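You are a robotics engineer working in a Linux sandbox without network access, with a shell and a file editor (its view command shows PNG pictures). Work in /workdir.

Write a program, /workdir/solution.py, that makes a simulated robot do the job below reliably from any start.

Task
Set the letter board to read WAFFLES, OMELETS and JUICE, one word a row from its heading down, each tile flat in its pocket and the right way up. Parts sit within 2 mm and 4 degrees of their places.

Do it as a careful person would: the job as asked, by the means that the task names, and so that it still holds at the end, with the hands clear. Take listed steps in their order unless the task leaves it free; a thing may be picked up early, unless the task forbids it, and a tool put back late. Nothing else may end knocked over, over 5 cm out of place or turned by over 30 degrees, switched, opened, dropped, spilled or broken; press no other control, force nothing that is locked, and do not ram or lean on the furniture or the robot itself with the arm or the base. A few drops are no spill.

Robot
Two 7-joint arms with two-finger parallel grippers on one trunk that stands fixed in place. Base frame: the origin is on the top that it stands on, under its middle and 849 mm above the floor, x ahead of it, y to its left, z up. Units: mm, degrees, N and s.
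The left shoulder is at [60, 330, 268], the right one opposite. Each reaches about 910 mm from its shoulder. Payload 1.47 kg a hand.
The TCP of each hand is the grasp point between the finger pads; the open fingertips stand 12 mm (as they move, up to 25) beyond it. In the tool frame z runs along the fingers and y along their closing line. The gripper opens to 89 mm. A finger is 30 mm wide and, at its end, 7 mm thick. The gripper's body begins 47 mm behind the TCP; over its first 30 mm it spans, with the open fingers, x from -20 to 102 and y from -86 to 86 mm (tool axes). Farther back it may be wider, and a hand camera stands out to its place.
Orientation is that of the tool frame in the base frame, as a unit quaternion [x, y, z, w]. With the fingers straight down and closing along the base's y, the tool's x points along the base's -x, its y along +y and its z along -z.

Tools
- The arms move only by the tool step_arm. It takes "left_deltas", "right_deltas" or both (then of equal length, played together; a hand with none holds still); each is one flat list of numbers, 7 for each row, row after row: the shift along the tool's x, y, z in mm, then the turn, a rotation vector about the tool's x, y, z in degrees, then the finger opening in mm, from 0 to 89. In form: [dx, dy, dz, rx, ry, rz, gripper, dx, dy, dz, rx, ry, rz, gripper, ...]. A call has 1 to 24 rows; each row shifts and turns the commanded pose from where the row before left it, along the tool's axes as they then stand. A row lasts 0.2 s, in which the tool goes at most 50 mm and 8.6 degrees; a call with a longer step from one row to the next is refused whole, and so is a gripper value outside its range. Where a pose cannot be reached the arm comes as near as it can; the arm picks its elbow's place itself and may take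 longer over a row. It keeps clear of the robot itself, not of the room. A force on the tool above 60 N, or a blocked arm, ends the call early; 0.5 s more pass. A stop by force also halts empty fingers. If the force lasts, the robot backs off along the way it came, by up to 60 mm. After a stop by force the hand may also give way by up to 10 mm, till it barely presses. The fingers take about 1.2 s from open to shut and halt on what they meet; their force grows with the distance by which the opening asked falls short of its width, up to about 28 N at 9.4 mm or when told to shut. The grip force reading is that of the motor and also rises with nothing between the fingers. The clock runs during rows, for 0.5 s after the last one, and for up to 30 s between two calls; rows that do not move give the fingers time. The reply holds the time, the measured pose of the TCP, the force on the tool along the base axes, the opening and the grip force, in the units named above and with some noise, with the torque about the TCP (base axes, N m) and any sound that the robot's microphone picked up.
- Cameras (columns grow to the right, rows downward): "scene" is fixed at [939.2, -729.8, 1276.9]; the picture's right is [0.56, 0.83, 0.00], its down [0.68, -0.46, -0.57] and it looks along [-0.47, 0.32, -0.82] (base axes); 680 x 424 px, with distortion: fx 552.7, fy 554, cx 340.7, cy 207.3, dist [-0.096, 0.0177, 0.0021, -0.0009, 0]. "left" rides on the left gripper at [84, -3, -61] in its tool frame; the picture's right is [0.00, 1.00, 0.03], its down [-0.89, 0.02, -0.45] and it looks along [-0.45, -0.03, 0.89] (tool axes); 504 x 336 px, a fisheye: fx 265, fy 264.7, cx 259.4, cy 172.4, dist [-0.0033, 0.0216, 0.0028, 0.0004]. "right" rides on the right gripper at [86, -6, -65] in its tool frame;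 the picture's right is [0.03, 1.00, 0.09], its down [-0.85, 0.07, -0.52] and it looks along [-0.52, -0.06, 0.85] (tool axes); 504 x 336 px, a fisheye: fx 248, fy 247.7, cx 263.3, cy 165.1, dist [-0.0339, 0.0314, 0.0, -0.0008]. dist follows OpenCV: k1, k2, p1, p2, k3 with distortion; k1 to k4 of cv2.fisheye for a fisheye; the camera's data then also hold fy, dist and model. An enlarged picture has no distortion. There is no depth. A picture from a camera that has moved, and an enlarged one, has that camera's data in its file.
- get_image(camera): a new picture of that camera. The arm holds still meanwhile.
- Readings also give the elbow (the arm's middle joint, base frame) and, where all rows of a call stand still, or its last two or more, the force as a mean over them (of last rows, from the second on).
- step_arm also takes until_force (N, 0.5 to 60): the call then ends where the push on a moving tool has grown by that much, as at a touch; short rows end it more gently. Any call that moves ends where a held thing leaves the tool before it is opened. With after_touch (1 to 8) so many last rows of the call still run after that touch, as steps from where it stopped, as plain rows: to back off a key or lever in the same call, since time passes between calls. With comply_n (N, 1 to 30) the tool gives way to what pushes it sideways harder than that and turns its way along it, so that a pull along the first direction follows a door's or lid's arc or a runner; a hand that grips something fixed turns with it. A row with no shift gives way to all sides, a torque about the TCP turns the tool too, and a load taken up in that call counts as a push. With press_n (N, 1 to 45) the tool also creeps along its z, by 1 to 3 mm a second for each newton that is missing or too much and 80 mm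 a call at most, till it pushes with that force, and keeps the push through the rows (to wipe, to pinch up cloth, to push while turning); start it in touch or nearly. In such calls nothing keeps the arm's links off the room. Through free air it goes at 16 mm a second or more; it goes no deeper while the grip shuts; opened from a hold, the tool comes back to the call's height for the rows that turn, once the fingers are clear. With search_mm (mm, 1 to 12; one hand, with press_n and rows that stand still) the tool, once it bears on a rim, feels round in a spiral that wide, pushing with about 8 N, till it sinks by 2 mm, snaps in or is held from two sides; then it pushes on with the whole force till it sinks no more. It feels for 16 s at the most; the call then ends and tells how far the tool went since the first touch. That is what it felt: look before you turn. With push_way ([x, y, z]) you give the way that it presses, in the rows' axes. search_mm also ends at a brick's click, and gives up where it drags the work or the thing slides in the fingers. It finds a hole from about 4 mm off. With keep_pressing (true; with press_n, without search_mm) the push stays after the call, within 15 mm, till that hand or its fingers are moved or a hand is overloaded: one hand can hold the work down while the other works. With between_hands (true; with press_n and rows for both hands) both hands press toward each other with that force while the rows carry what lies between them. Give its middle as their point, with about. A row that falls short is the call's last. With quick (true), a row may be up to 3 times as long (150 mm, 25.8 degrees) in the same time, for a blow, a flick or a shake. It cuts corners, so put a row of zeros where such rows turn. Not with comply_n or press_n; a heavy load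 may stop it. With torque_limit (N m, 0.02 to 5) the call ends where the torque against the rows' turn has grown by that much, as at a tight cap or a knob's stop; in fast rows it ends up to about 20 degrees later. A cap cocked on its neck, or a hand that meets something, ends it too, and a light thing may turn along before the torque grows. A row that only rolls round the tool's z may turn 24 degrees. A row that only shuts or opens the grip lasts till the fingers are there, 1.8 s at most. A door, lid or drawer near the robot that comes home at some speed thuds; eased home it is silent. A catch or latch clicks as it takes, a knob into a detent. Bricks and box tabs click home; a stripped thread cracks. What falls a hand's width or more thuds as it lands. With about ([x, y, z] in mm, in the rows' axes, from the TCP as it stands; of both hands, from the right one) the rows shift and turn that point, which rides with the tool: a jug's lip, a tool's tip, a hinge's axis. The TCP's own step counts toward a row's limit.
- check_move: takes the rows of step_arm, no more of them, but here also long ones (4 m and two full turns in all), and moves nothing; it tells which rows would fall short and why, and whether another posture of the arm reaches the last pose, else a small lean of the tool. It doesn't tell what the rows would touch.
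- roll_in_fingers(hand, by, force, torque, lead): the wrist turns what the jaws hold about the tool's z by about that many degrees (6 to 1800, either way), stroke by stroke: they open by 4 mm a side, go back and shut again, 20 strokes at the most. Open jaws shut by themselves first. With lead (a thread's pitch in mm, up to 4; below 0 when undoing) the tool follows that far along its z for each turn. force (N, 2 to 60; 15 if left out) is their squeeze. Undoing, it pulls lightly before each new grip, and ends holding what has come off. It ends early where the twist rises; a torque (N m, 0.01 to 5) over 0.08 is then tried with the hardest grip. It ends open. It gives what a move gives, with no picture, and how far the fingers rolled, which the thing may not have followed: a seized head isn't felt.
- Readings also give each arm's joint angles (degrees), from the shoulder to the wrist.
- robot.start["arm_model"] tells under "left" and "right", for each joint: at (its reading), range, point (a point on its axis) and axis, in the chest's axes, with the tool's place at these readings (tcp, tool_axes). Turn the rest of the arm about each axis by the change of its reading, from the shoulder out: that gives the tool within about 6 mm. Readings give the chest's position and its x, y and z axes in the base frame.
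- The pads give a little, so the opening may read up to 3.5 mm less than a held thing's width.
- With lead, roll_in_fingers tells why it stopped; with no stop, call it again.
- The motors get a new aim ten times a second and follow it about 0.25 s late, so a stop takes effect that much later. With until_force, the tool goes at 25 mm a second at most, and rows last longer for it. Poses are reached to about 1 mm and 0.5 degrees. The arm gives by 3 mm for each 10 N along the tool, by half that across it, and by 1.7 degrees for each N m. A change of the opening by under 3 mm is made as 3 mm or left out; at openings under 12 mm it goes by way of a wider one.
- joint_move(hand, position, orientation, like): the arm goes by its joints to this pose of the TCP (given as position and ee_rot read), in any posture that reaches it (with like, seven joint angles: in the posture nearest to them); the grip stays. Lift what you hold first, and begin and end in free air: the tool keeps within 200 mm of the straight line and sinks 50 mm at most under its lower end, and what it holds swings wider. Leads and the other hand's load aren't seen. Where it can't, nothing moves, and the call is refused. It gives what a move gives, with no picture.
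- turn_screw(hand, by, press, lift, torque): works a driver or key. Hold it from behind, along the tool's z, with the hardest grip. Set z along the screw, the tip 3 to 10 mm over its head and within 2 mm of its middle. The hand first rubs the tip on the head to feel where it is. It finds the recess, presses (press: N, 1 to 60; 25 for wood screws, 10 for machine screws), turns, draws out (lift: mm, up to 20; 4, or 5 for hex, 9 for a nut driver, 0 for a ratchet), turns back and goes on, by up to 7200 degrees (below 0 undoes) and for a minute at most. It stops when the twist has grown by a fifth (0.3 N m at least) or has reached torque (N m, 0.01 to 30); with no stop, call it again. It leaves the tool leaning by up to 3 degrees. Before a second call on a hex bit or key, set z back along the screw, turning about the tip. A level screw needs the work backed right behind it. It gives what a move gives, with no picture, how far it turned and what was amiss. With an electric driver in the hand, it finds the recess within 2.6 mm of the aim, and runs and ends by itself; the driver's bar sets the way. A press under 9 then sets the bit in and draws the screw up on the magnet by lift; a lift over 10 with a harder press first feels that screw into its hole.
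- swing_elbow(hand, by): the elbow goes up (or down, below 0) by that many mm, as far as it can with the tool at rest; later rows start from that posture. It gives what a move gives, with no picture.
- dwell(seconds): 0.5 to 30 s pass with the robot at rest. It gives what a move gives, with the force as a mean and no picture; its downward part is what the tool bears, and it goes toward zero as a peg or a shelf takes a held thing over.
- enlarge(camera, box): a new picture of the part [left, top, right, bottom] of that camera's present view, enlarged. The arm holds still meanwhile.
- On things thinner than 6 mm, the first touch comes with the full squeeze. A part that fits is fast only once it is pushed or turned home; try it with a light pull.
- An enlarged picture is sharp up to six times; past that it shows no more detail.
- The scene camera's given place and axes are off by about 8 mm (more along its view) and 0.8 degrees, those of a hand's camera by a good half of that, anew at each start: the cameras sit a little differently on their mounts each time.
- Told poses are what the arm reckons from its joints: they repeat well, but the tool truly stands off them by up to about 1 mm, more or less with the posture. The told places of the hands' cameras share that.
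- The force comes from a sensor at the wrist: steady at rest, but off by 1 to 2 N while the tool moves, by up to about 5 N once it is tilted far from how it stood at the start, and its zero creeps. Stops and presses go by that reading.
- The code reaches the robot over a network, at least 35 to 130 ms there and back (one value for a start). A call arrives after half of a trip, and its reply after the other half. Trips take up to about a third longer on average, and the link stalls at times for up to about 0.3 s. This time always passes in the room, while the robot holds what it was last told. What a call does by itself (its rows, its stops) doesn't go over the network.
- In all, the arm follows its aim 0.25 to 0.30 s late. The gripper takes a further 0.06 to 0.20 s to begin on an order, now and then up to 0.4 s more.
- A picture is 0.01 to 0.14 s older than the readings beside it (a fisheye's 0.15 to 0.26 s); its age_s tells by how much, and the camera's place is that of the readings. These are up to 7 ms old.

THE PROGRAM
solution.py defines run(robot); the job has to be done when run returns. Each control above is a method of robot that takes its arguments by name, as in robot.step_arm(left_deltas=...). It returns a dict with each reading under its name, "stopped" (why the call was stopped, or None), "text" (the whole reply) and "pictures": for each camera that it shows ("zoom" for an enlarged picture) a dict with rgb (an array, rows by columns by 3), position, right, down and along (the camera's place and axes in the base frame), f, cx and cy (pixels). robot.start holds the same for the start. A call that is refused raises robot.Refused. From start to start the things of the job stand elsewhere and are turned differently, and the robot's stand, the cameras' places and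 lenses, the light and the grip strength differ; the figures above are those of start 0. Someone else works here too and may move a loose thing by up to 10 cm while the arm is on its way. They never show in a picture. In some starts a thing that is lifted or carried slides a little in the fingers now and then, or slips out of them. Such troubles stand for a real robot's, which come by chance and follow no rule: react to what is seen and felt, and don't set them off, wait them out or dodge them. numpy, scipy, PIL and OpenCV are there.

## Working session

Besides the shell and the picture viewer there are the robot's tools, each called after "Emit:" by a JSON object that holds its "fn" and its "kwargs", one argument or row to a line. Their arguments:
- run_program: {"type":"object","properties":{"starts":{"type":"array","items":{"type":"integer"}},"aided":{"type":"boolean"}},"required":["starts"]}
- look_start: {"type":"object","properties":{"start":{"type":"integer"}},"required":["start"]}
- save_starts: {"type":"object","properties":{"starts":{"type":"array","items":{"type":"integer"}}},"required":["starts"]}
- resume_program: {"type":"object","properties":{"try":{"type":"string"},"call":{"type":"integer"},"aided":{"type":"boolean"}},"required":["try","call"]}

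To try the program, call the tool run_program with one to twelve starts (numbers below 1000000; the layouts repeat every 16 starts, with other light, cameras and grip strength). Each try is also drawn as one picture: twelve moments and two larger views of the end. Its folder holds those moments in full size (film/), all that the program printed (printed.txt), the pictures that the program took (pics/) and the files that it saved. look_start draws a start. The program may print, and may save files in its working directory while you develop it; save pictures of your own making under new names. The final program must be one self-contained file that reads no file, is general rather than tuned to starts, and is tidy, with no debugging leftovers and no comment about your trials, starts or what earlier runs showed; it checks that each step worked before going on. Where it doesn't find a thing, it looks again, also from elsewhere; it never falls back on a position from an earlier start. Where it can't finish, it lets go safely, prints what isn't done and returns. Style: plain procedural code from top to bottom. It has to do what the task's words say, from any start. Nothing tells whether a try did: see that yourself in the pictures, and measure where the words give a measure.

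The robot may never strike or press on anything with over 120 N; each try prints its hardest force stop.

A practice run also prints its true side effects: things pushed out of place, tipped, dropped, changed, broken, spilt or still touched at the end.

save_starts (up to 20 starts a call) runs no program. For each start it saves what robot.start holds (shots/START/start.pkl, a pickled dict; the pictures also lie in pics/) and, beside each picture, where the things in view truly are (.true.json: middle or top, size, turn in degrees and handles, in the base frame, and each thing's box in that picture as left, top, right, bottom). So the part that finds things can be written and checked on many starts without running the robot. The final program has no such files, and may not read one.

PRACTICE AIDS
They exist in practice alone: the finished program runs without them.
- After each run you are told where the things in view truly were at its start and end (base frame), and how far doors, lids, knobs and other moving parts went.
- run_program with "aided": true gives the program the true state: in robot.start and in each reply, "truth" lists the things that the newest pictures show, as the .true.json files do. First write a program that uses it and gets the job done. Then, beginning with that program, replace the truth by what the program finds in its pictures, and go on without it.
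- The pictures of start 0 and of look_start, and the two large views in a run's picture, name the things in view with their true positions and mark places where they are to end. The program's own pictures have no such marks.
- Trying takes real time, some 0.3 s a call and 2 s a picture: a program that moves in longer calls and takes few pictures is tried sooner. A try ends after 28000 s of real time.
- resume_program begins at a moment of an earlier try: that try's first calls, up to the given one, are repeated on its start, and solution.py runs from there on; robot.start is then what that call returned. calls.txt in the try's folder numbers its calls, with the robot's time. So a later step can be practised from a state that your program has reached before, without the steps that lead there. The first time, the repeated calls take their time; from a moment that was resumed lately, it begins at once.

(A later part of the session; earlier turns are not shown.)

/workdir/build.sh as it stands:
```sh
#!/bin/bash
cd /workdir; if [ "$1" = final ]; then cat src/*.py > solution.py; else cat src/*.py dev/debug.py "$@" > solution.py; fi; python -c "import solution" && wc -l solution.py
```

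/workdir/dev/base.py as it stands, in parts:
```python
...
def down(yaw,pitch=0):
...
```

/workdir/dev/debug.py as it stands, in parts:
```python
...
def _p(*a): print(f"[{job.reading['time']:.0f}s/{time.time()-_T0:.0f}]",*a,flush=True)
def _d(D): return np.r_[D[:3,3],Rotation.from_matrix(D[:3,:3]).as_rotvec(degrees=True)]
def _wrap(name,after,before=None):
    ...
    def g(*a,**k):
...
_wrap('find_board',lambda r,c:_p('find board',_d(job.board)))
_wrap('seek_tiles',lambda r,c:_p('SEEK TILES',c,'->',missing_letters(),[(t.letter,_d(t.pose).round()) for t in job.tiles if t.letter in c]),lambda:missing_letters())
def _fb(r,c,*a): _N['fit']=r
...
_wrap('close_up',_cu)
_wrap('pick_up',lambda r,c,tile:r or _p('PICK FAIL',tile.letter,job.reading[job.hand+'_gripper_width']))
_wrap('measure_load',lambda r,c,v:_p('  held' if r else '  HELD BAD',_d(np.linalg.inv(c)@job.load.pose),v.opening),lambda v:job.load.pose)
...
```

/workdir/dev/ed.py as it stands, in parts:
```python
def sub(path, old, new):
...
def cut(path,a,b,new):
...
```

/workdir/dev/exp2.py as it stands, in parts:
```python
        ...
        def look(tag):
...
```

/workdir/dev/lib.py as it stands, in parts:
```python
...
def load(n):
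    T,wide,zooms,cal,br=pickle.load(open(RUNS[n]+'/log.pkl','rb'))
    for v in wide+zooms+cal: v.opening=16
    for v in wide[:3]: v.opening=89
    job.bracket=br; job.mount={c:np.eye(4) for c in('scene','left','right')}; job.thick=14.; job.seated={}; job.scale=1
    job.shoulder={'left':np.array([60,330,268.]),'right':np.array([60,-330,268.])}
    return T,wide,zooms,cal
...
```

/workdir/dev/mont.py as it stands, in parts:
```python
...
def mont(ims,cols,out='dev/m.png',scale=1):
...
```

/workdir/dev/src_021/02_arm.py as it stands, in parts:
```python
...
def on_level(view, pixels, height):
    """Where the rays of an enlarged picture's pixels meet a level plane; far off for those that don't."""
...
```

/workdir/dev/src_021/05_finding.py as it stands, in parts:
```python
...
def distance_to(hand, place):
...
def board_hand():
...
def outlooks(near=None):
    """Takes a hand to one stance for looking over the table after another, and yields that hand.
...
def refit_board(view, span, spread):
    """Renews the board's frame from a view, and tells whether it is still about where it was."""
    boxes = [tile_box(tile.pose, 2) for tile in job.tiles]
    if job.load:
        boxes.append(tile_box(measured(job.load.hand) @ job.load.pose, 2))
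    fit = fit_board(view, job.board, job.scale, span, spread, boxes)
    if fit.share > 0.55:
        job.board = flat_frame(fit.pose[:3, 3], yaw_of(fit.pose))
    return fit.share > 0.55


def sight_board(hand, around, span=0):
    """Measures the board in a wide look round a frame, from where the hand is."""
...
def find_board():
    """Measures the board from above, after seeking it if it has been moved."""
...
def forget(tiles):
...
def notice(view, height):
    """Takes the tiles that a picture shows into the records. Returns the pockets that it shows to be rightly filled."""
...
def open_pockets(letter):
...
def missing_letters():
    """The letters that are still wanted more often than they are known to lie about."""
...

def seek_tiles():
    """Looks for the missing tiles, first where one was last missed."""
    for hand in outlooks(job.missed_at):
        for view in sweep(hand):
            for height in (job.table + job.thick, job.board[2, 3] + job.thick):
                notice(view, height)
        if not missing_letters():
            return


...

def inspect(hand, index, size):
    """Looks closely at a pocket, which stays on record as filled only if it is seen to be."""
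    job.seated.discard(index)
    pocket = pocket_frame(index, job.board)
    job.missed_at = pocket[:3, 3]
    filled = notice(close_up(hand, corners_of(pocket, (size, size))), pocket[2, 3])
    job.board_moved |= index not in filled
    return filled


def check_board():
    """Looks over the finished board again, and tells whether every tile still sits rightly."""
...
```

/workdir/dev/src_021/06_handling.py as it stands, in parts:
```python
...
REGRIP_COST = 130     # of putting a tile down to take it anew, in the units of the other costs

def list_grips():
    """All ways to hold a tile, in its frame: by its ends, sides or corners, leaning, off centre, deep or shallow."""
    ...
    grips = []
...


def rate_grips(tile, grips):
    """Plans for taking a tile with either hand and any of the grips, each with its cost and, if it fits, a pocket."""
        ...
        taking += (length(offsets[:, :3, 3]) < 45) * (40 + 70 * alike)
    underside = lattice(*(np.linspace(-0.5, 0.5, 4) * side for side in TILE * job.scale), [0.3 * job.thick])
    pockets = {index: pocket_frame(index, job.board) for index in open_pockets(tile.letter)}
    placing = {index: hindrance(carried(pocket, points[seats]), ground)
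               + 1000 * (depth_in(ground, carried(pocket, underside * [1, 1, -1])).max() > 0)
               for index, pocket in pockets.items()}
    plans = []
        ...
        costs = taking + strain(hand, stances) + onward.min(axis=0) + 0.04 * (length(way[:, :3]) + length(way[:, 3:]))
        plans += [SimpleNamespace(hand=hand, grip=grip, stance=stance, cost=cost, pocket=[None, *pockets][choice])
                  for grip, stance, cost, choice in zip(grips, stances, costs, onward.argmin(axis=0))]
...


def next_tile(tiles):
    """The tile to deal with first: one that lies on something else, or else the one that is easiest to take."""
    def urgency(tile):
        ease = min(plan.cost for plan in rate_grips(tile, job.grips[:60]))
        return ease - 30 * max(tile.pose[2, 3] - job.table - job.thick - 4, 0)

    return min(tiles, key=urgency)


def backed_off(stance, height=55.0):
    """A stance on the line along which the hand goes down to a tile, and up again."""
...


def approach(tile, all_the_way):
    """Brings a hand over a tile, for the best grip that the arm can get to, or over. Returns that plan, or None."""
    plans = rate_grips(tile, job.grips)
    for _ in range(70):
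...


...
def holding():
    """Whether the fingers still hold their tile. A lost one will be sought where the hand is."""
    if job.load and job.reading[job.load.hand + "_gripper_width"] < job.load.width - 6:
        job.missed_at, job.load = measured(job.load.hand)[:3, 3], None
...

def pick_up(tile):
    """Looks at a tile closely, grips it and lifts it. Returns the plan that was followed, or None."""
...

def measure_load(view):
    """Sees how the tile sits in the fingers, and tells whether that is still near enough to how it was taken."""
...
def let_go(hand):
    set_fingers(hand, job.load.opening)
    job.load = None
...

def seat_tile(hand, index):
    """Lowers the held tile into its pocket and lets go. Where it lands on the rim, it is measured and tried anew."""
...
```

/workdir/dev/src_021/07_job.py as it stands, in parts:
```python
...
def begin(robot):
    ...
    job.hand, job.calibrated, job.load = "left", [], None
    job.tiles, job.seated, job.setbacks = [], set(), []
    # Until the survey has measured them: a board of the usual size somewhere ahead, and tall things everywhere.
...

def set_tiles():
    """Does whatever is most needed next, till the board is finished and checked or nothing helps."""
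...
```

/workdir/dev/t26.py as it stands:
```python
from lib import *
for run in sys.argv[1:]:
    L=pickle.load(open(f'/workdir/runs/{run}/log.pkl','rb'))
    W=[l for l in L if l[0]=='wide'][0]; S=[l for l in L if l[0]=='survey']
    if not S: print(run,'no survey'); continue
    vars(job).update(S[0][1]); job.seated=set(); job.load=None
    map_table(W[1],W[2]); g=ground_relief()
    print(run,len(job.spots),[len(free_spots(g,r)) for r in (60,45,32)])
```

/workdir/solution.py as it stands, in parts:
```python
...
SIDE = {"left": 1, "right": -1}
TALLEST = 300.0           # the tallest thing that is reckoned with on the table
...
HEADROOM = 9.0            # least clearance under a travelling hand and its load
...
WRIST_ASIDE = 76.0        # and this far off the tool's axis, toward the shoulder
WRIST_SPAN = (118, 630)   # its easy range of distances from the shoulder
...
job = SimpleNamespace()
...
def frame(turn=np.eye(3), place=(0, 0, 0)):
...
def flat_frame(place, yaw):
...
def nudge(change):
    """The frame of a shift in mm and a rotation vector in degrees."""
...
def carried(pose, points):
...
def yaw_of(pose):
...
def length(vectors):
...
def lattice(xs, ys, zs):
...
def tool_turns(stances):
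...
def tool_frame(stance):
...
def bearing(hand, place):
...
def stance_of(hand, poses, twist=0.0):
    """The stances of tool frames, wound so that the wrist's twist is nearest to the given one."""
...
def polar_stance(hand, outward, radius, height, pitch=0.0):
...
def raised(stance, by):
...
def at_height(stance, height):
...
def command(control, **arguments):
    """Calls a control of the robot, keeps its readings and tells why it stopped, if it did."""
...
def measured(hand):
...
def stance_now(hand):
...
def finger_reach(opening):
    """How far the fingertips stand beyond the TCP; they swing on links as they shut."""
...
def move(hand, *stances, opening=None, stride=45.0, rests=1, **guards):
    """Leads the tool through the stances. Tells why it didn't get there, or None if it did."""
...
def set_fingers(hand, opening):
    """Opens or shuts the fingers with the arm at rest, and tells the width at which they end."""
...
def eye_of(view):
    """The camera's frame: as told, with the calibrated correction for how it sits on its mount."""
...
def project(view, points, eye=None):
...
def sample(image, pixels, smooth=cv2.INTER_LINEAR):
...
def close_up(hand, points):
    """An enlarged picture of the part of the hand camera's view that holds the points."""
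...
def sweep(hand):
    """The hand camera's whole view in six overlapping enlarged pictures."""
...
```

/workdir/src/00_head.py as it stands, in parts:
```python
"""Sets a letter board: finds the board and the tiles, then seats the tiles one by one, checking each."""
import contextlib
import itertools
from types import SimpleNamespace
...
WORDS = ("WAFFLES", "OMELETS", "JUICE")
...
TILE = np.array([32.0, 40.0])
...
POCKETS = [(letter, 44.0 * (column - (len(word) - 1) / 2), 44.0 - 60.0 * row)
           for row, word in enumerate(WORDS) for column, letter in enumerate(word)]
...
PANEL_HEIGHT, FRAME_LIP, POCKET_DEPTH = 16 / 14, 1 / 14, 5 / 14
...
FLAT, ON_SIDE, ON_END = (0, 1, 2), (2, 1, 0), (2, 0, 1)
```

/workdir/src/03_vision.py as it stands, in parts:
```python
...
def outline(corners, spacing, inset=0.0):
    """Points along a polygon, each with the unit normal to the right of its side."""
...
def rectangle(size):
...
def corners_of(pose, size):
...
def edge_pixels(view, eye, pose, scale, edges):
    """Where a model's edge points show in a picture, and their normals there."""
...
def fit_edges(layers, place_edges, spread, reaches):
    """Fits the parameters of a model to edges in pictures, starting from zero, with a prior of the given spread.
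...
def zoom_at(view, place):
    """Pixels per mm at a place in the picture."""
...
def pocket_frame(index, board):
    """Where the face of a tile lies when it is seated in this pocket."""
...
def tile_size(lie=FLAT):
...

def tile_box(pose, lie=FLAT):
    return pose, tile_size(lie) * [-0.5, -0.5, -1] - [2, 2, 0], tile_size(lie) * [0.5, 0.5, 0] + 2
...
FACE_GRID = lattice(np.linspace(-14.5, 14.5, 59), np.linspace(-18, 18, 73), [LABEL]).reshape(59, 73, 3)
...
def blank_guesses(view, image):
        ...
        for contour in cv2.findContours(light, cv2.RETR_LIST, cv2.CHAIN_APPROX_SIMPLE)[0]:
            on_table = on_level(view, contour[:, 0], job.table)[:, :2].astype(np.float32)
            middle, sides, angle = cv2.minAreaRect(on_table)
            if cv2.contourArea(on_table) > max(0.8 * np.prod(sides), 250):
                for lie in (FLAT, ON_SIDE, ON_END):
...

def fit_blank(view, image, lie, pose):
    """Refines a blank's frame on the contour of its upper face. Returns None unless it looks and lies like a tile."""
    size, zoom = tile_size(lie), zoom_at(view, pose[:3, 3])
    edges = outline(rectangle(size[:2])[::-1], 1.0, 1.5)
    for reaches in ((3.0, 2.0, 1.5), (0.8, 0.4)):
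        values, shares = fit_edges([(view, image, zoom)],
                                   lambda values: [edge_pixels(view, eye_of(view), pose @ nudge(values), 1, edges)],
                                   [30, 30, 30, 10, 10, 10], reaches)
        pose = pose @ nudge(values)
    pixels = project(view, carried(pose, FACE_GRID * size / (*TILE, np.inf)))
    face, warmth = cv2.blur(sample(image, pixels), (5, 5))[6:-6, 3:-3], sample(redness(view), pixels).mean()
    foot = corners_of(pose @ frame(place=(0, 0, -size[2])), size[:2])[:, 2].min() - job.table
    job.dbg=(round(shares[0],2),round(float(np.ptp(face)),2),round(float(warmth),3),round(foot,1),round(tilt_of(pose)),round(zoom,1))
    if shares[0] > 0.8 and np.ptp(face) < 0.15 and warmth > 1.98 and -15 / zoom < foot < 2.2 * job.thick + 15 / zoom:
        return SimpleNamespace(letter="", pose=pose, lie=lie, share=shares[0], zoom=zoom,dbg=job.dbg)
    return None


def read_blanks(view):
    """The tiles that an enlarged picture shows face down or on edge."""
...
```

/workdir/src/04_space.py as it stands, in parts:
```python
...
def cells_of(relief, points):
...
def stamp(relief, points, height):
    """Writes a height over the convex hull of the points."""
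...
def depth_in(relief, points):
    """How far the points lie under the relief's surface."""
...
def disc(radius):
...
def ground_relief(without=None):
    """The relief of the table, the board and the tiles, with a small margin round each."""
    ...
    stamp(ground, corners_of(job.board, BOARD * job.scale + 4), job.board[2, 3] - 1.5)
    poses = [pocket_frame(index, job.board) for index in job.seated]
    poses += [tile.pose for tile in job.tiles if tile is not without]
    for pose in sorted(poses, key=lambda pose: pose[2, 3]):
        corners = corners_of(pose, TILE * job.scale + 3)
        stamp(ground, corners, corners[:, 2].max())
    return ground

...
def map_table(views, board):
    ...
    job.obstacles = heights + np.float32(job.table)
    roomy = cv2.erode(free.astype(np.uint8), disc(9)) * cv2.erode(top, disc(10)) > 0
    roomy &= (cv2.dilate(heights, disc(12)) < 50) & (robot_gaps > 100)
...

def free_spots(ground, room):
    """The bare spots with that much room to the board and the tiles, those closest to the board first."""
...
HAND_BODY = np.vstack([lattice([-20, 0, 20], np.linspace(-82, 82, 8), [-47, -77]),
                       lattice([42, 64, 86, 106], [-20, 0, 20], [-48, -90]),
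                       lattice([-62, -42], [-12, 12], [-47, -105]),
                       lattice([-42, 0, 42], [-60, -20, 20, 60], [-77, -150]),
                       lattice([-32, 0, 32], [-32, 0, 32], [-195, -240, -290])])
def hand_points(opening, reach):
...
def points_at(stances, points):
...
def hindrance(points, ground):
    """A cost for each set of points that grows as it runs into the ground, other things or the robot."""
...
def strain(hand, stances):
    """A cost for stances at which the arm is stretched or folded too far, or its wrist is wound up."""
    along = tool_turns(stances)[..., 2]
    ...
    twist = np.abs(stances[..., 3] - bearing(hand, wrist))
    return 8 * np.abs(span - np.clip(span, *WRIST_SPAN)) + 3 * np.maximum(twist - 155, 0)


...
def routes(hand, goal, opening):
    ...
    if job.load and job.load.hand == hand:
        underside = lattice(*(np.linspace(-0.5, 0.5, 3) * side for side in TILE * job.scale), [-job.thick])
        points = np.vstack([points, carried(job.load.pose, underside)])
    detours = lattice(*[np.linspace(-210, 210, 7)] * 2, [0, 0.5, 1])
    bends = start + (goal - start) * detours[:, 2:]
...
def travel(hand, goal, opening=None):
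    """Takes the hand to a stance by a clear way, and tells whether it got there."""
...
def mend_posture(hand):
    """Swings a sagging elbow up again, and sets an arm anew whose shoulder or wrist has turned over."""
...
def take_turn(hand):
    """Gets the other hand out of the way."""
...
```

View /workdir/dev/m.png

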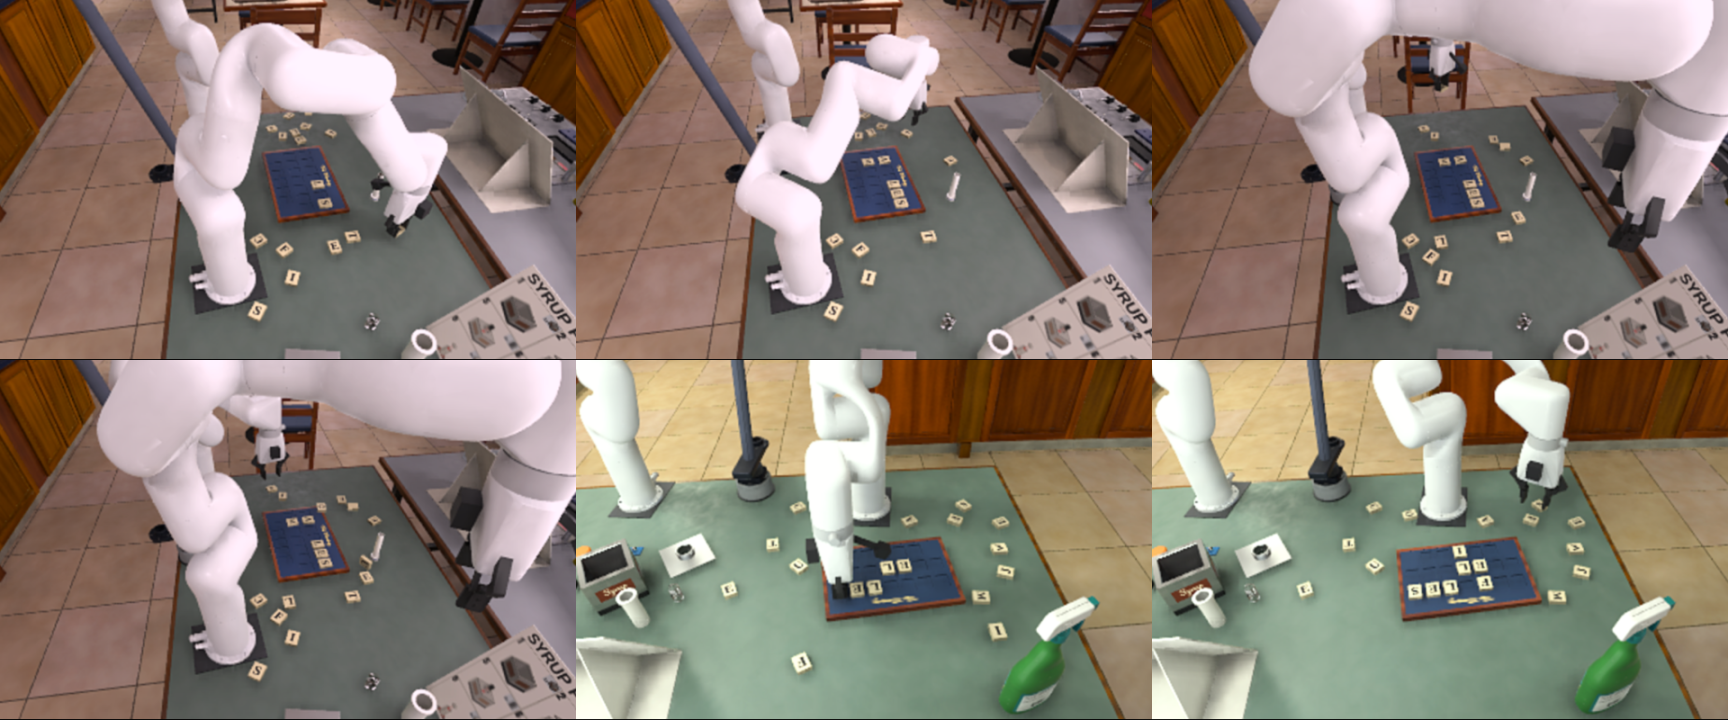

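```bash
cd /workdir/dev; python - <<'E'
from ed import *
V='src/03_vision.py'; S='src/04_space.py'; F='src/05_finding.py'; H='src/06_handling.py'; J='src/07_job.py'
sub('src/00_head.py','import contextlib\n','import collections\nimport contextlib\n')
cut(V,'def fit_blank','def read_blanks','''def fit_blank(view, image, lie, pose):
    """Refines a blank's frame on the contour of its upper face. Returns None unless it looks and lies like a tile."""
    size, zoom = tile_size(lie), zoom_at(view, pose[:3, 3])
    edges = outline(rectangle(size[:2])[::-1], 1.0, 1.5)
    for reaches in ((3.0, 2.0, 1.5), (0.8, 0.4)):
        def place_edges(values):
            return [edge_pixels(view, eye_of(view), pose @ nudge(values), 1, edges)]

        values, (share,) = fit_edges([(view, image, zoom)], place_edges, [30, 30, 30, 10, 10, 10], reaches)
        pose = pose @ nudge(values)
    pixels = project(view, carried(pose, FACE_GRID * [*size[:2] / TILE, 0]))
    plain = np.ptp(cv2.blur(sample(image, pixels), (5, 5))[6:-6, 3:-3]) < 0.25
    foot = carried(pose, tile_points(lie))[:, 2].min() - job.table
    if zoom > 0.8 and share > 0.8 and plain and -12 / zoom < foot < 2.2 * job.thick + 12 / zoom:
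        return SimpleNamespace(letter="", pose=pose, lie=lie, share=share, zoom=zoom, trust=0)
    return None


''')
sub(V,'''def tile_box(''','''def tile_points(lie=FLAT):
    return lattice([-0.5, 0, 0.5], [-0.5, 0, 0.5], [-1, 0]) * tile_size(lie)


def tile_box(''')
sub(S,'''    poses = [pocket_frame(index, job.board) for index in job.seated]
    poses += [tile.pose for tile in job.tiles if tile is not without]
    for pose in sorted(poses, key=lambda pose: pose[2, 3]):
        corners = corners_of(pose, TILE * job.scale + 3)
        stamp(ground, corners, corners[:, 2].max())
''','''    faces = [corners_of(pocket_frame(index, job.board), TILE * job.scale + 3) for index in job.seated]
    faces += [corners_of(tile.pose, tile_size(tile.lie)[:2] + 3) for tile in job.tiles if tile is not without]
    for corners in sorted(faces, key=lambda corners: corners[:, 2].max()):
        stamp(ground, corners, corners[:, 2].max())
''')
sub(S,'lattice([-62, -42], [-12, 12], [-47, -105])','lattice([-62, -42], [-12, 12], [-70, -125])')
sub(S,'''    """A cost for stances at which the arm is stretched or folded too far, or its wrist is wound up."""''',
'''    """A cost for stances at which the arm is stretched or folded too far, or its wrist is wound up or too low."""''')
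sub(S,'''    return 8 * np.abs(span - np.clip(span, *WRIST_SPAN)) + 3 * np.maximum(twist - 155, 0)
''','''    too_low = depth_in(job.obstacles, wrist) + 45 + WRIST_ASIDE * length(along[..., :2]) > 0
    return 8 * np.abs(span - np.clip(span, *WRIST_SPAN)) + 3 * np.maximum(twist - 155, 0) + 60 * too_low
''')
sub(S,'''        underside = lattice(*(np.linspace(-0.5, 0.5, 3) * side for side in TILE * job.scale), [-job.thick])
        points = np.vstack([points, carried(job.load.pose, underside)])
''','''        points = np.vstack([points, carried(job.load.pose, tile_points(job.load.grip.lie))])
''')
sub(F,'''    boxes = [tile_box(tile.pose, 2) for tile in job.tiles]''','''    boxes = [tile_box(tile.pose, tile.lie) for tile in job.tiles]''')
sub(F,'''@ job.load.pose, 2))''','''@ job.load.pose))''')
cut(F,'def seek_tiles','def inspect','''def tiles_lacking():
    """How many of the missing letters no known blank can account for."""
    return max(len(missing_letters()) - sum(not tile.letter for tile in job.tiles), 0)


def notice_blanks(view):
    """Records as many overturned tiles from a picture as are lacking, first those near where one was missed."""
    for blank in sorted(read_blanks(view), key=lambda blank: length(blank.pose[:2, 3] - job.missed_at[:2])):
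        place = blank.pose[:3, 3]
        known = any(length(tile.pose[:2, 3] - place[:2]) < 20 for tile in job.tiles if not tile.letter)
        if tiles_lacking() and not known and depth_in(job.playground, place) > 0:
            job.tiles.append(blank)


def seek_tiles():
    """Looks for the missing tiles, first where one was last missed."""
    for hand in outlooks(job.missed_at):
        views = sweep(hand)
        for view, height in itertools.product(views, (job.table, job.board[2, 3])):
            notice(view, height + job.thick)
        for view in views:
            if tiles_lacking():
                notice_blanks(view)
        if not tiles_lacking():
            return


def look_at(hand, tile):
    """Renews a tile's record from a close look. Returns the new record, or None if the tile isn't loose there."""
    forget([tile])
    place = job.missed_at = tile.pose[:3, 3]
    view = close_up(hand, corners_of(tile.pose, (95, 95)))
    for change in (0, 1, -1, 2):
        notice(view, place[2] + change * job.thick)
        if change == 2 and tiles_lacking():
            notice_blanks(view)
        found = [other for other in job.tiles if other.letter == tile.letter and length(other.pose[:2, 3] - place[:2]) < 27]
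        if found:
            return found[-1]
    return None


def look_down_on(blank):
    """Renews a blank's record from straight above, where none of its sides shows. Returns it, or None."""
    place = blank.pose[:3, 3]
    hands = sorted(SIDE, key=lambda hand: distance_to(hand, place) - 200 * (hand in job.calibrated) - 150 * (hand == job.hand))
    for hand, twist in itertools.product(hands, (0, 75, -75, 150, -150)):
        stance = np.array([*place, bearing(hand, place) + twist, 20, 0])
        stance[:3] += (0, 0, 150) - tool_turns(stance) @ job.bracket[hand][:3, 3]
        if strain(hand, stance) + hindrance(points_at(stance, HAND_BODY), ground_relief()) < 100:
            take_turn(hand)
            if travel(hand, stance, 70):
                seen = look_at(hand, blank)
                if seen and seen.pose[:3, 0] @ blank.pose[:3, 0] < 0:
                    seen.pose = seen.pose @ flat_frame((0, 0, 0), 180)
                return seen
    forget([blank])
    return None


''')
sub(S,'''    roomy = cv2.erode(free''','''    job.playground = np.where(cv2.morphologyEx(free.astype(np.uint8), cv2.MORPH_CLOSE, disc(8)) * top, TALLEST, -TALLEST)
    roomy = cv2.erode(free''')
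cut(H,'def list_grips','def rate_grips','''def new_grip(tool, span, play, cost, seats=False, upper=np.eye(4), lie=FLAT):
    """A way to hold a tile: the tool's frame in the tile's, and which face will be up when it is laid down."""
    return SimpleNamespace(tool=tool, width=span, opening=span + play, cost=cost + 3 * (13 - play), seats=seats,
                           held=np.linalg.inv(tool) @ upper, lie=lie,
                           points=carried(tool, hand_points(span + play, finger_reach(span))).astype(np.float32))


def list_grips():
    """All ways to hold a flat tile: by its ends, sides or corners, leaning, off centre, deep or shallow."""
    width, height = TILE * job.scale
    slant = np.degrees(np.arctan2(width, height))
    across = np.hypot(width, height)
    # Heading, width between the fingers, length of the gripped sides and cost of each way to close on a tile.
    ways = ((0, height, width, 0), (90, width, height, 40), (slant, across, 8, 90), (-slant, across, 8, 90))
    shallow, deep = (1 - POCKET_DEPTH) * job.thick, job.thick - 2
    grips = []
    for (heading, span, side, cost), half_turn, pitch, shift, depth, play in itertools.product(
            ways, (0, 180), (0, 15, -15, 30, -30, 45, 58), (0, 4, -4, 8, -8, 12, -12, 16, -16), (shallow, deep), (13, 6)):
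        turn, reach = tool_turns((0, 0, 0, heading + half_turn, pitch, 0)), finger_reach(span)
        pad = lattice(np.arange(-15, 16), [0], reach - np.arange(20)) @ turn.T
        contact = turn @ (-15 * np.clip(pitch / 40, -1, 1), 0, reach)
        place = carried(flat_frame((0, 0, 0), heading), (shift, 0, -depth)) - (*contact[:2], pad[:, 2].min())
        area = np.sum(((pad + place)[:, 2] < 0) & (length((pad + place)[:, :2]) < side / 2))
        if area > 35 and (depth == deep or side > 10 and 0 <= pitch <= 30 and area > 70):
            cost += 1.2 * abs(pitch) + 1.5 * abs(shift) + 2500 / area
            grips.append(new_grip(frame(turn, place), span, play, cost, seats=depth == shallow))
    return sorted(grips, key=lambda grip: grip.cost)


def turning_grips(lie):
    """Ways to hold a blank aslant, so that it can be laid down again after a quarter turn."""
    sides = {0: 0, 180: 0, 90: 30, 270: 30} if lie == FLAT else {0: 0, 180: 200}
    grips = []
    for (heading, cost), (half_turn, pitch), play in itertools.product(sides.items(), ((0, -30), (180, 60)), (13, 6)):
        order = (lie[1], lie[0], lie[2]) if heading % 180 else lie
        run, span, height = tile_size(order)
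        turn, side = tool_turns((0, 0, 0, half_turn, pitch, 0)), flat_frame((0, 0, 0), heading)
        # The fingertips' corners stay 2 mm clear of the face that it lies on, and of the one that it will lie on.
        tip = (15 - run / 2, 0, 9.5 - min(height, 26))
        grips.append(new_grip(side @ frame(turn, tip - turn[:, 2] * finger_reach(span)), span, play,
                              cost + pitch / 3 - REGRIP_COST, upper=side @ nudge([run / 2, 0, -height / 2, 0, 90, 0]),
                              lie=order[::-1]))
    return grips


def grips_for(tile):
    return ([] if tile.letter else turning_grips(tile.lie)) + (job.grips if tile.lie == FLAT else [])


''')
sub(H,'''    underside = lattice(*(np.linspace(-0.5, 0.5, 4) * side for side in TILE * job.scale), [0.3 * job.thick])
''','''    room = lattice(*[np.linspace(-0.5, 0.5, 4)] * 2, [-0.3]) * tile_size()
''')
sub(H,'''carried(pocket, underside * [1, 1, -1])''','''carried(pocket, room)''')
cut(H,'def next_tile','def backed_off','''def next_tile(tiles):
    """The tile to deal with first: one that lies on something else, or else the one that is easiest to take."""
    def urgency(tile):
        ease = min(plan.cost for plan in rate_grips(tile, grips_for(tile)[:60]))
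        return ease - 30 * np.clip(tile.pose[2, 3] - job.table - job.thick - 4, 0, 20) + 25 * job.tries[tile.letter] ** 2

    return min(tiles, key=urgency)


''')
sub(H,'plans = rate_grips(tile, job.grips)','plans = rate_grips(tile, grips_for(tile))')
sub(H,'job.load.width - 6','job.load.grip.width - 6')
cut(H,'def pick_up','def measure_load','''def aim_at(tile):
    """Looks at a tile closely and brings a hand over it. Returns the plan for taking it, or None."""
    if not tile.letter:
        tile = look_down_on(tile)
        return tile and approach(tile, all_the_way=True)
    first = approach(tile, all_the_way=False)
    tile = first and look_at(first.hand, tile)
    plan = tile and approach(tile, all_the_way=True)
    if plan and (plan.hand != first.hand or length(plan.stance - first.stance) > 20):
        plan.tile = look_at(plan.hand, tile)
        if not plan.tile or length(plan.tile.pose[:2, 3] - tile.pose[:2, 3]) > 2.5:
            job.setbacks.append(tool_frame(first.stance))
            return None
    return plan


def pick_up(plan):
    """Grips the tile and lifts it, and tells whether it is in the fingers."""
    hand, grip = plan.hand, plan.grip
    if move(hand, plan.stance, stride=4, until_force=6):
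        move(hand, raised(job.aim[hand], 1.5))
    deep_enough = stance_now(hand)[2] < plan.stance[2] + 4.5
    if not deep_enough or abs(set_fingers(hand, grip.width - 10) - grip.width) > 4:
        job.setbacks.append(tool_frame(plan.stance))
        set_fingers(hand, grip.opening)
        move(hand, backed_off(plan.stance), stride=15, rests=2)
        if plan.tile.letter:
            look_at(hand, plan.tile)
        return False
    forget([plan.tile])
    job.load = SimpleNamespace(hand=hand, letter=plan.tile.letter, pose=grip.held, grip=grip)
    move(hand, backed_off(plan.stance, job.thick + 6), stride=8)
    return holding()


''')
sub(H,'''        plans += [SimpleNamespace(hand=hand, grip=grip, stance=stance, cost=cost, pocket=[None, *pockets][choice])''',
'''        plans += [SimpleNamespace(tile=tile, hand=hand, grip=grip, stance=stance, cost=cost, pocket=[None, *pockets][choice])''')
sub(H,'set_fingers(hand, job.load.opening)','set_fingers(hand, job.load.grip.opening)')
cut(H,'def seat_tile',None,'''def sink_into(hand, pocket):
    """Lowers the lined-up tile, feeling round for the pocket if it lands on the rim. Tells whether it is in."""
    seat_height = (pocket @ np.linalg.inv(job.load.pose))[2, 3]
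    half_in = seat_height + 0.55 * POCKET_DEPTH * job.thick
    move(hand, at_height(job.aim[hand], seat_height - 3), stride=1.5, until_force=4)
    if holding() and half_in < stance_now(hand)[2] < half_in + 5:
        command("step_arm", **{hand + "_deltas": [0, 0, 0, 0, 0, 0, job.opening[hand]] * 2},
                press_n=5, search_mm=1.5, push_way=(-measured(hand)[2, :3]).tolist())
        job.aim[hand] = stance_now(hand)
    return holding() and stance_now(hand)[2] < half_in


def seat_tile(hand, index):
    """Sets the held tile into its pocket and lets go. Where it doesn't go in, it is measured and tried anew."""
    for _ in range(4):
        # The tile waits a little short of the pocket, so that the camera sees both.
        pocket = pocket_frame(index, job.board)
        hover = raised(stance_of(hand, pocket @ np.linalg.inv(job.load.pose)), job.thick + HEADROOM + 1)
        hover[:3] -= 25 * job.scale * flat_frame((0, 0, 0), hover[3])[:3, 0]
        if not (travel(hand, hover) and holding()):
            return
        view = close_up(hand, np.vstack([corners_of(pose, (58, 58)) for pose in (pocket, measured(hand) @ job.load.pose)]))
        if not measure_load(view):
            return
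        if not sight_board(hand, pocket):
            job.board_moved = True
            return
        refit_board(view, 0, [1, 1, 0.3, 0.02, 0.02, 0.1])
        pocket = pocket_frame(index, job.board)
        if not (line_up(hand, pocket @ frame(place=(0, 0, (1 - POCKET_DEPTH) * job.thick + 2))) and holding()):
            return
        if sink_into(hand, pocket):
            let_go(hand)
            inspect(hand, index, 90)
        if not holding():
            return
        move(hand, at_height(job.aim[hand], hover[2]), stride=10)


def put_down(hand):
    """Lays the held tile on a bare spot where it is easy to take, or else on what is beneath it."""
    ground, now, load = ground_relief(), job.aim[hand], job.load
    spots = next((spots for spots in (free_spots(ground, room) for room in (60, 45)) if len(spots) > 20), free_spots(ground, 32))
    poses = np.array([flat_frame(spot + (0, 0, tile_size(load.grip.lie)[2]), yaw)
                      for spot in spots[:500] for yaw in np.arange(0, 360, 40) + job.chance.uniform(0, 40)]).reshape(-1, 4, 4)
    if len(poses):
        stances = stance_of(hand, poses @ np.linalg.inv(load.pose))
        costs = (hindrance(points_at(raised(stances, 3), hand_points(load.grip.opening, finger_reach(0))), ground)
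                 + strain(hand, stances) + 0.1 * (length((stances - now)[:, :3]) + length((stances - now)[:, 3:]))
                 + np.maximum(np.abs(distance_to(board_hand(), poses[:, :3, 3]) - 430) - 180, 0))
        for choice in np.argsort(costs)[:200:10]:
            if not holding() or travel(hand, backed_off(stances[choice], job.thick + 6)):
                break
    if holding():
        over_table = carried(measured(hand) @ load.pose, tile_points(load.grip.lie))[:, 2].min() - job.table
        move(hand, raised(job.aim[hand], -over_table - 5), stride=3, until_force=4)
    if holding():
        pose = measured(hand) @ load.pose
        job.tiles.append(SimpleNamespace(letter=load.letter, pose=flat_frame(pose[:3, 3], yaw_of(pose)), lie=load.grip.lie, trust=0))
        let_go(hand)
''')
sub(J,'''    job.tiles, job.seated, job.setbacks = [], set(), []''','''    job.tiles, job.seated, job.setbacks, job.tries = [], set(), [], collections.Counter()''')
cut(J,'def set_tiles','def run','''def handle(tile):
    """Takes a tile into its pocket if that can be done at once, or else turns it over or lays it somewhere better."""
    seated = len(job.seated)
    mend_posture(job.hand)
    plan = aim_at(tile)
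    if plan and pick_up(plan) and plan.pocket is not None:
        seat_tile(plan.hand, plan.pocket)
    if holding():
        put_down(job.load.hand)
    job.tries[tile.letter] = 0 if len(job.seated) > seated else job.tries[tile.letter] + 1


def set_tiles():
    """Does whatever is most needed next, till the board is finished and checked or nothing helps."""
    job.grips, not_found, fruitless = list_grips(), 0, 0
    for _ in range(6 * len(POCKETS)):
        if job.board_moved:
            find_board()
        job.tiles = [tile for tile in job.tiles if open_pockets(tile.letter) or not tile.letter and missing_letters()]
        if len(job.seated) == len(POCKETS):
            if check_board():
                return
        elif tiles_lacking() > not_found or not job.tiles:
            seek_tiles()
            not_found = tiles_lacking()
            fruitless += not_found > 0
            if fruitless > 4:
                raise RuntimeError(f"no tile is to be seen for {missing_letters()}")
        else:
            handle(next_tile(job.tiles))
    raise RuntimeError("too many tries failed")


''')
D='dev/debug.py'
sub(D,'''_wrap('pick_up',lambda r,c,tile:r or _p('PICK FAIL',tile.letter,job.reading[job.hand+'_gripper_width']))''',
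'''_wrap('pick_up',lambda r,c,plan:r or _p('PICK FAIL',plan.tile.letter,job.reading[job.hand+'_gripper_width']))
_wrap('aim_at',lambda r,c,tile:r or _p('AIM FAIL',tile.letter))
_wrap('look_down_on',lambda r,c,b:_p('BLANK',b.lie,_d(b.pose),'->',r and (r.lie,_d(r.pose),round(r.share,2),round(r.zoom,1))))
def _cm(r,c,control,**k):
    if 'search_mm' in k: _p('  SEARCH',round(job.reading['time']-c[1],1),stance_now(job.hand)-c[0],job.reading[job.hand+'_ft_force'],r and r[30:130])
_wrap('command',_cm,lambda *a,**k:(stance_now(job.hand),job.reading['time']))
_wrap('sink_into',lambda r,c,*a:r or _p('  NOT SUNK'))''')
sub(D,"if t.letter in c]","if t.letter in c]")
sub('dev/cnt.py',"CRASH|","CRASH|SEARCH|NOT SUNK|BLANK|AIM FAIL|")
E
cat > exp_flip.py <<'E'

def overturn(tile,turns):
    """practice only: stands a tile on edge or lays it face down"""
    for k in range(turns):
        if k==0:
            first=approach(tile,False); tile=first and look_at(first.hand,tile)
            if not tile: return
            tile.letter=''
        else:
            tile=look_down_on(job.tiles[-1])
        plan=tile and approach(tile,True)
        if not(plan and pick_up(plan)): return
        put_down(plan.hand); mend_posture(job.hand)
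    job.missed_at=job.tiles[-1].pose[:3,3]+[20,-20,0]; forget([job.tiles[-1]])
_line_up=line_up
def line_up(hand,target):
    a=job.chance.uniform(0,6.3); return _line_up(hand,target@frame(place=(1.0*np.cos(a),1.0*np.sin(a),0)))
class Done(RuntimeError): pass
_handle=handle
def handle(tile):
    if len(job.seated)>=7: raise Done('enough')
    if tile.letter and len(job.seated) in (1,3,5) and len(job.seated) not in _N and not missing_letters():
        _N[len(job.seated)]=1; _p('OVERTURN',tile.letter); overturn(tile,1 if len(job.seated)==3 else 2); _p('OVERTURNED')
    else: _handle(tile)
E
cd ..; ./build.sh dev/exp_flip.py; python -m pyflakes solution.py 2>&1 | head; cd dev; cat > t30.py <<'E'
from lib import *
D,J=pickle.load(open(f'/workdir/runs/021_start5/blank.pkl','rb')); vars(job).update(J)
job.setbacks=[]; job.load=None; job.tries=collections.Counter(); job.aim={h:polar_stance(h,35,400,410) for h in SIDE}; job.grips=list_grips(); job.chance=np.random.default_rng(0)
for b in read_blanks(D[11][0]):
    job.tiles.append(b)
for b in job.tiles[-3:]:
    print(b.lie,b.pose[:3,3])
    for p in sorted(rate_grips(b,grips_for(b)),key=lambda p:p.cost)[:4]: print('  ',p.hand,p.stance,round(p.cost),p.grip.lie,stance_of(p.hand,flat_frame((400,0,tile_size(p.grip.lie)[2]),0)@np.linalg.inv(p.grip.held)), carried(np.linalg.inv(p.grip.held),hand_points(p.grip.opening,finger_reach(p.grip.width)))[:,2].min()+tile_size(p.grip.lie)[2])
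print(next_tile(job.tiles).pose[:3,3])
E
python t30.py
```

```text
1696 solution.py
python3.13: No module named pyflakes
(2, 1, 0) [449.1  -59.05  24.52]Traceback (most recent call last):
  File "/workdir/dev/t30.py", line 8, in <module>
    for p in sorted(rate_grips(b,grips_for(b)),key=lambda p:p.cost)[:4]: print('  ',p.hand,p.stance,round(p.cost),p.grip.lie,stance_of(p.hand,flat_frame((400,0,tile_size(p.grip.lie)[2]),0)@np.linalg.inv(p.grip.held)), carried(np.linalg.inv(p.grip.held),hand_points(p.grip.opening,finger_reach(p.grip.width)))[:,2].min()+tile_size(p.grip.lie)[2])
                    ~~~~~~~~~~^^^^^^^^^^^^^^^^
  File "/workdir/src/06_handling.py", line 59, in rate_grips
    ground = ground_relief(without=tile)
  File "/workdir/src/04_space.py", line 35, in ground_relief
    faces += [corners_of(tile.pose, tile_size(tile.lie)[:2] + 3) for tile in job.tiles if tile is not without]
                                              ^^^^^^^^
AttributeError: 'types.SimpleNamespace' object has no attribute 'lie'
```

```bash
cd /workdir/dev; sed -i 's/^for b in read_blanks/for t in job.tiles: t.lie=FLAT\nfor b in read_blanks/' t30.py; python t30.py; sed -i 's/job.seated=set(); job.load=None/job.seated=set(); job.load=None\n    for t in job.tiles: t.lie=FLAT/' t26.py; cat >> t26.py <<'E'
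    im=np.dstack([(job.playground>0)*120,(job.obstacles-job.table).clip(0,255),(g[::4,::4]>job.table+1)*255]).astype(np.uint8); globals().setdefault('ims',[]).append(im)
mont(ims,4,'/workdir/dev/m.png',0.8)
E
python t26.py 017_start0 017_start4 018_start9 018_start5 018_start10 018_start7 018_start14 018_start3
```

```text
(2, 1, 0) [449.1  -59.05  24.52]
   right [456.14 -39.62  28.86  69.81 -30.09  -0.4 ] 110 (0, 1, 2) [381.09   0.    27.05  -0.    60.     0.  ] 2.00961894323342
   left [456.14 -39.62  28.86  69.81 -30.09  -0.4 ] 111 (0, 1, 2) [381.09   0.    27.05   0.    60.     0.  ] 2.00961894323342
   right [456.14 -39.62  28.86  69.81 -30.09  -0.4 ] 128 (0, 1, 2) [381.09   0.    27.05  -0.    60.     0.  ] 2.00961894323342
   left [456.14 -39.62  28.86  69.81 -30.09  -0.4 ] 128 (0, 1, 2) [381.09   0.    27.05   0.    60.     0.  ] 2.00961894323342
(0, 1, 2) [ 432.43 -133.63    9.01]
   right [ 443.25 -140.63   26.34  -33.72  -31.22   -0.5 ] 14 (2, 1, 0) [376.01   0.    27.05   0.    60.     0.  ] 2.00961894323342
   right [ 422.37 -126.83   26.87  146.77  -28.78    0.49] 21 (2, 1, 0) [376.01   0.    27.05   0.    60.     0.  ] 2.00961894323342
   right [ 443.25 -140.63   26.34  -33.72  -31.22   -0.5 ] 35 (2, 1, 0) [376.01   0.    27.05   0.    60.     0.  ] 2.00961894323342
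   left [ 422.37 -126.83   26.87 -213.23  -28.78    0.49] 38 (2, 1, 0) [376.01   0.    27.05   0.    60.     0.  ] 2.00961894323342
(0, 1, 2) [347.94  -2.46  23.79]
   right [356.37 -12.37  41.03 -45.37 -31.54   2.58] 18 (2, 1, 0) [376.01   0.    27.05   0.    60.     0.  ] 2.00961894323342
   left [356.37 -12.37  41.03 -45.37 -31.54   2.58] 21 (2, 1, 0) [376.01   0.    27.05   0.    60.     0.  ] 2.00961894323342
   right [339.2    5.83  41.71 132.09 -28.41  -2.5 ] 24 (2, 1, 0) [376.01   0.    27.05   0.    60.     0.  ] 2.00961894323342
   right [356.37 -12.37  41.03 -45.37 -31.54   2.58] 39 (2, 1, 0) [376.01   0.    27.05   0.    60.     0.  ] 2.00961894323342
[347.94  -2.46  23.79]
017_start0 978 [282, 349, 430]
017_start4 786 [272, 327, 372]
018_start9 585 [75, 131, 191]
018_start5 746 [164, 235, 314]
018_start10 957 [394, 457, 533]
018_start7 1055 [319, 409, 530]
018_start14 949 [304, 371, 474]
018_start3 1533 [683, 784, 924]
```

View /workdir/dev/m.png

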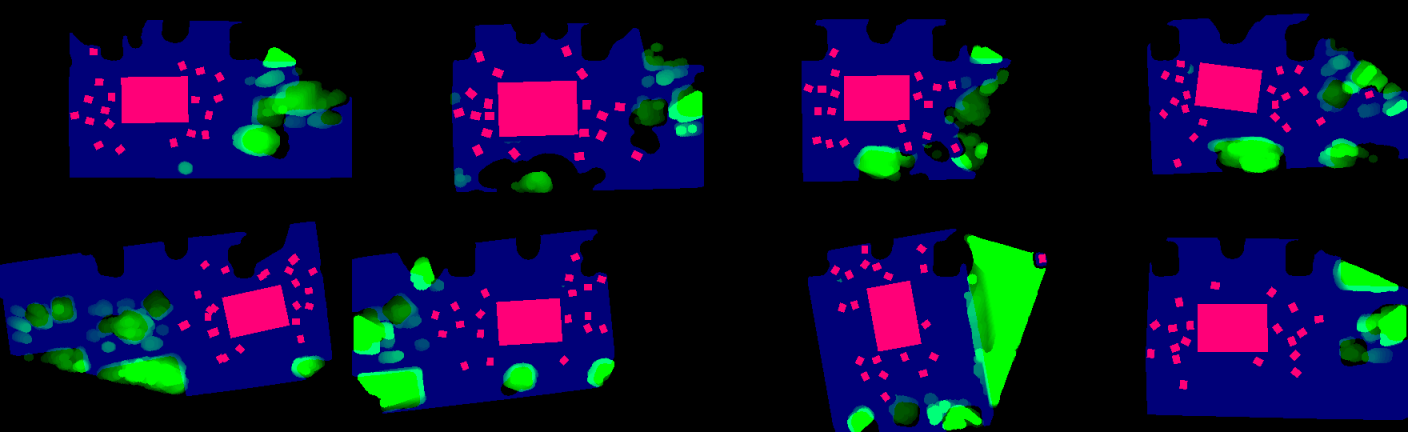

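```bash
cd /workdir/dev; python - <<'E'
from ed import *
sub('src/04_space.py','''    job.playground = np.where(cv2.morphologyEx(free.astype(np.uint8), cv2.MORPH_CLOSE, disc(8)) * top, TALLEST, -TALLEST)
''','''    job.tabletop = cv2.dilate(top, disc(10)) > 0
''')
sub('src/04_space.py','''def free_spots(''','''def on_table(place):
    return job.tabletop[tuple(cells_of(job.tabletop, place))]


def free_spots(''')
sub('src/05_finding.py','depth_in(job.playground, place) > 0','on_table(place)')
sub('src/03_vision.py','''            on_table = on_level(view, contour[:, 0], job.table)[:, :2].astype(np.float32)
            middle, sides, angle = cv2.minAreaRect(on_table)
            if cv2.contourArea(on_table) >''','''            laid = on_level(view, contour[:, 0], job.table)[:, :2].astype(np.float32)
            middle, sides, angle = cv2.minAreaRect(laid)
            if cv2.contourArea(laid) >''')
from lib import *
for d in sorted(glob.glob('/workdir/runs/01[4-9]_*')):
    try: L=pickle.load(open(d+'/log.pkl','rb'))
    except Exception: continue
    S=[l for l in L if l[0]=='survey']
    if not S: continue
    T=S[0][1]['tiles']; need=collections.Counter(''.join(WORDS)); have=collections.Counter(t.letter for t in T)
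    print(d[-11:],len(T),'min trust',round(min(t.trust for t in T),3),[(t.letter,t.pose[:3,3].round().tolist(),round(float(t.match),3),round(float(t.zoom),1)) for t in T if have[t.letter]>need[t.letter]])
E
cd ..; ./build.sh dev/exp_flip.py
```

```text
/017_start0 19 min trust 1.012 []
/017_start1 19 min trust 1.086 []
/017_start2 19 min trust 1.07 []
/017_start4 19 min trust 1.084 []
018_start10 25 min trust 0.897 [('S', [49.0, 592.0, 13.0], 0.989, 1.4), ('F', [111.0, 564.0, 12.0], 0.988, 1.4), ('E', [115.0, 682.0, 11.0], 0.992, 1.6), ('A', [123.0, 445.0, 12.0], 0.988, 1.2), ('S', [173.0, 597.0, 13.0], 0.993, 1.5), ('E', [286.0, 601.0, 12.0], 0.994, 1.6), ('E', [381.0, 48.0, 13.0], 0.942, 0.8), ('F', [548.0, 242.0, 14.0], 0.989, 1.3), ('U', [299.0, 189.0, 10.0], 0.987, 1.3), ('E', [417.0, 195.0, 11.0], 0.97, 0.9), ('U', [310.0, 169.0, 9.0], 0.935, 0.6), ('E', [388.0, 31.0, 10.0], 0.897, 0.6), ('E', [425.0, 176.0, 10.0], 0.905, 0.6), ('F', [552.0, 220.0, 10.0], 0.915, 0.6), ('A', [140.0, 428.0, 11.0], 0.927, 0.6), ('S', [62.0, 581.0, 10.0], 0.928, 0.5)]
018_start11 19 min trust 1.016 []
018_start12 20 min trust 0.993 [('I', [525.0, 438.0, 8.0], 0.986, 1.4), ('I', [322.0, 163.0, 7.0], 0.893, 0.7)]
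018_start13 19 min trust 0.996 [('I', [208.0, -363.0, 9.0], 0.969, 0.9), ('I', [393.0, -226.0, 10.0], 0.896, 0.9)]
018_start14 20 min trust 1.029 [('I', [51.0, 809.0, 10.0], 0.929, 1.2), ('I', [101.0, 217.0, 11.0], 0.98, 1.2)]
/018_start3 19 min trust 1.082 []
/018_start5 20 min trust 0.993 [('I', [311.0, 684.0, 7.0], 0.893, 0.5), ('I', [526.0, -194.0, 9.0], 0.995, 1.0)]
/018_start6 19 min trust 1.057 []
/018_start7 19 min trust 1.062 []
/018_start8 19 min trust 1.067 []
/018_start9 19 min trust 1.065 []
1700 solution.py
```

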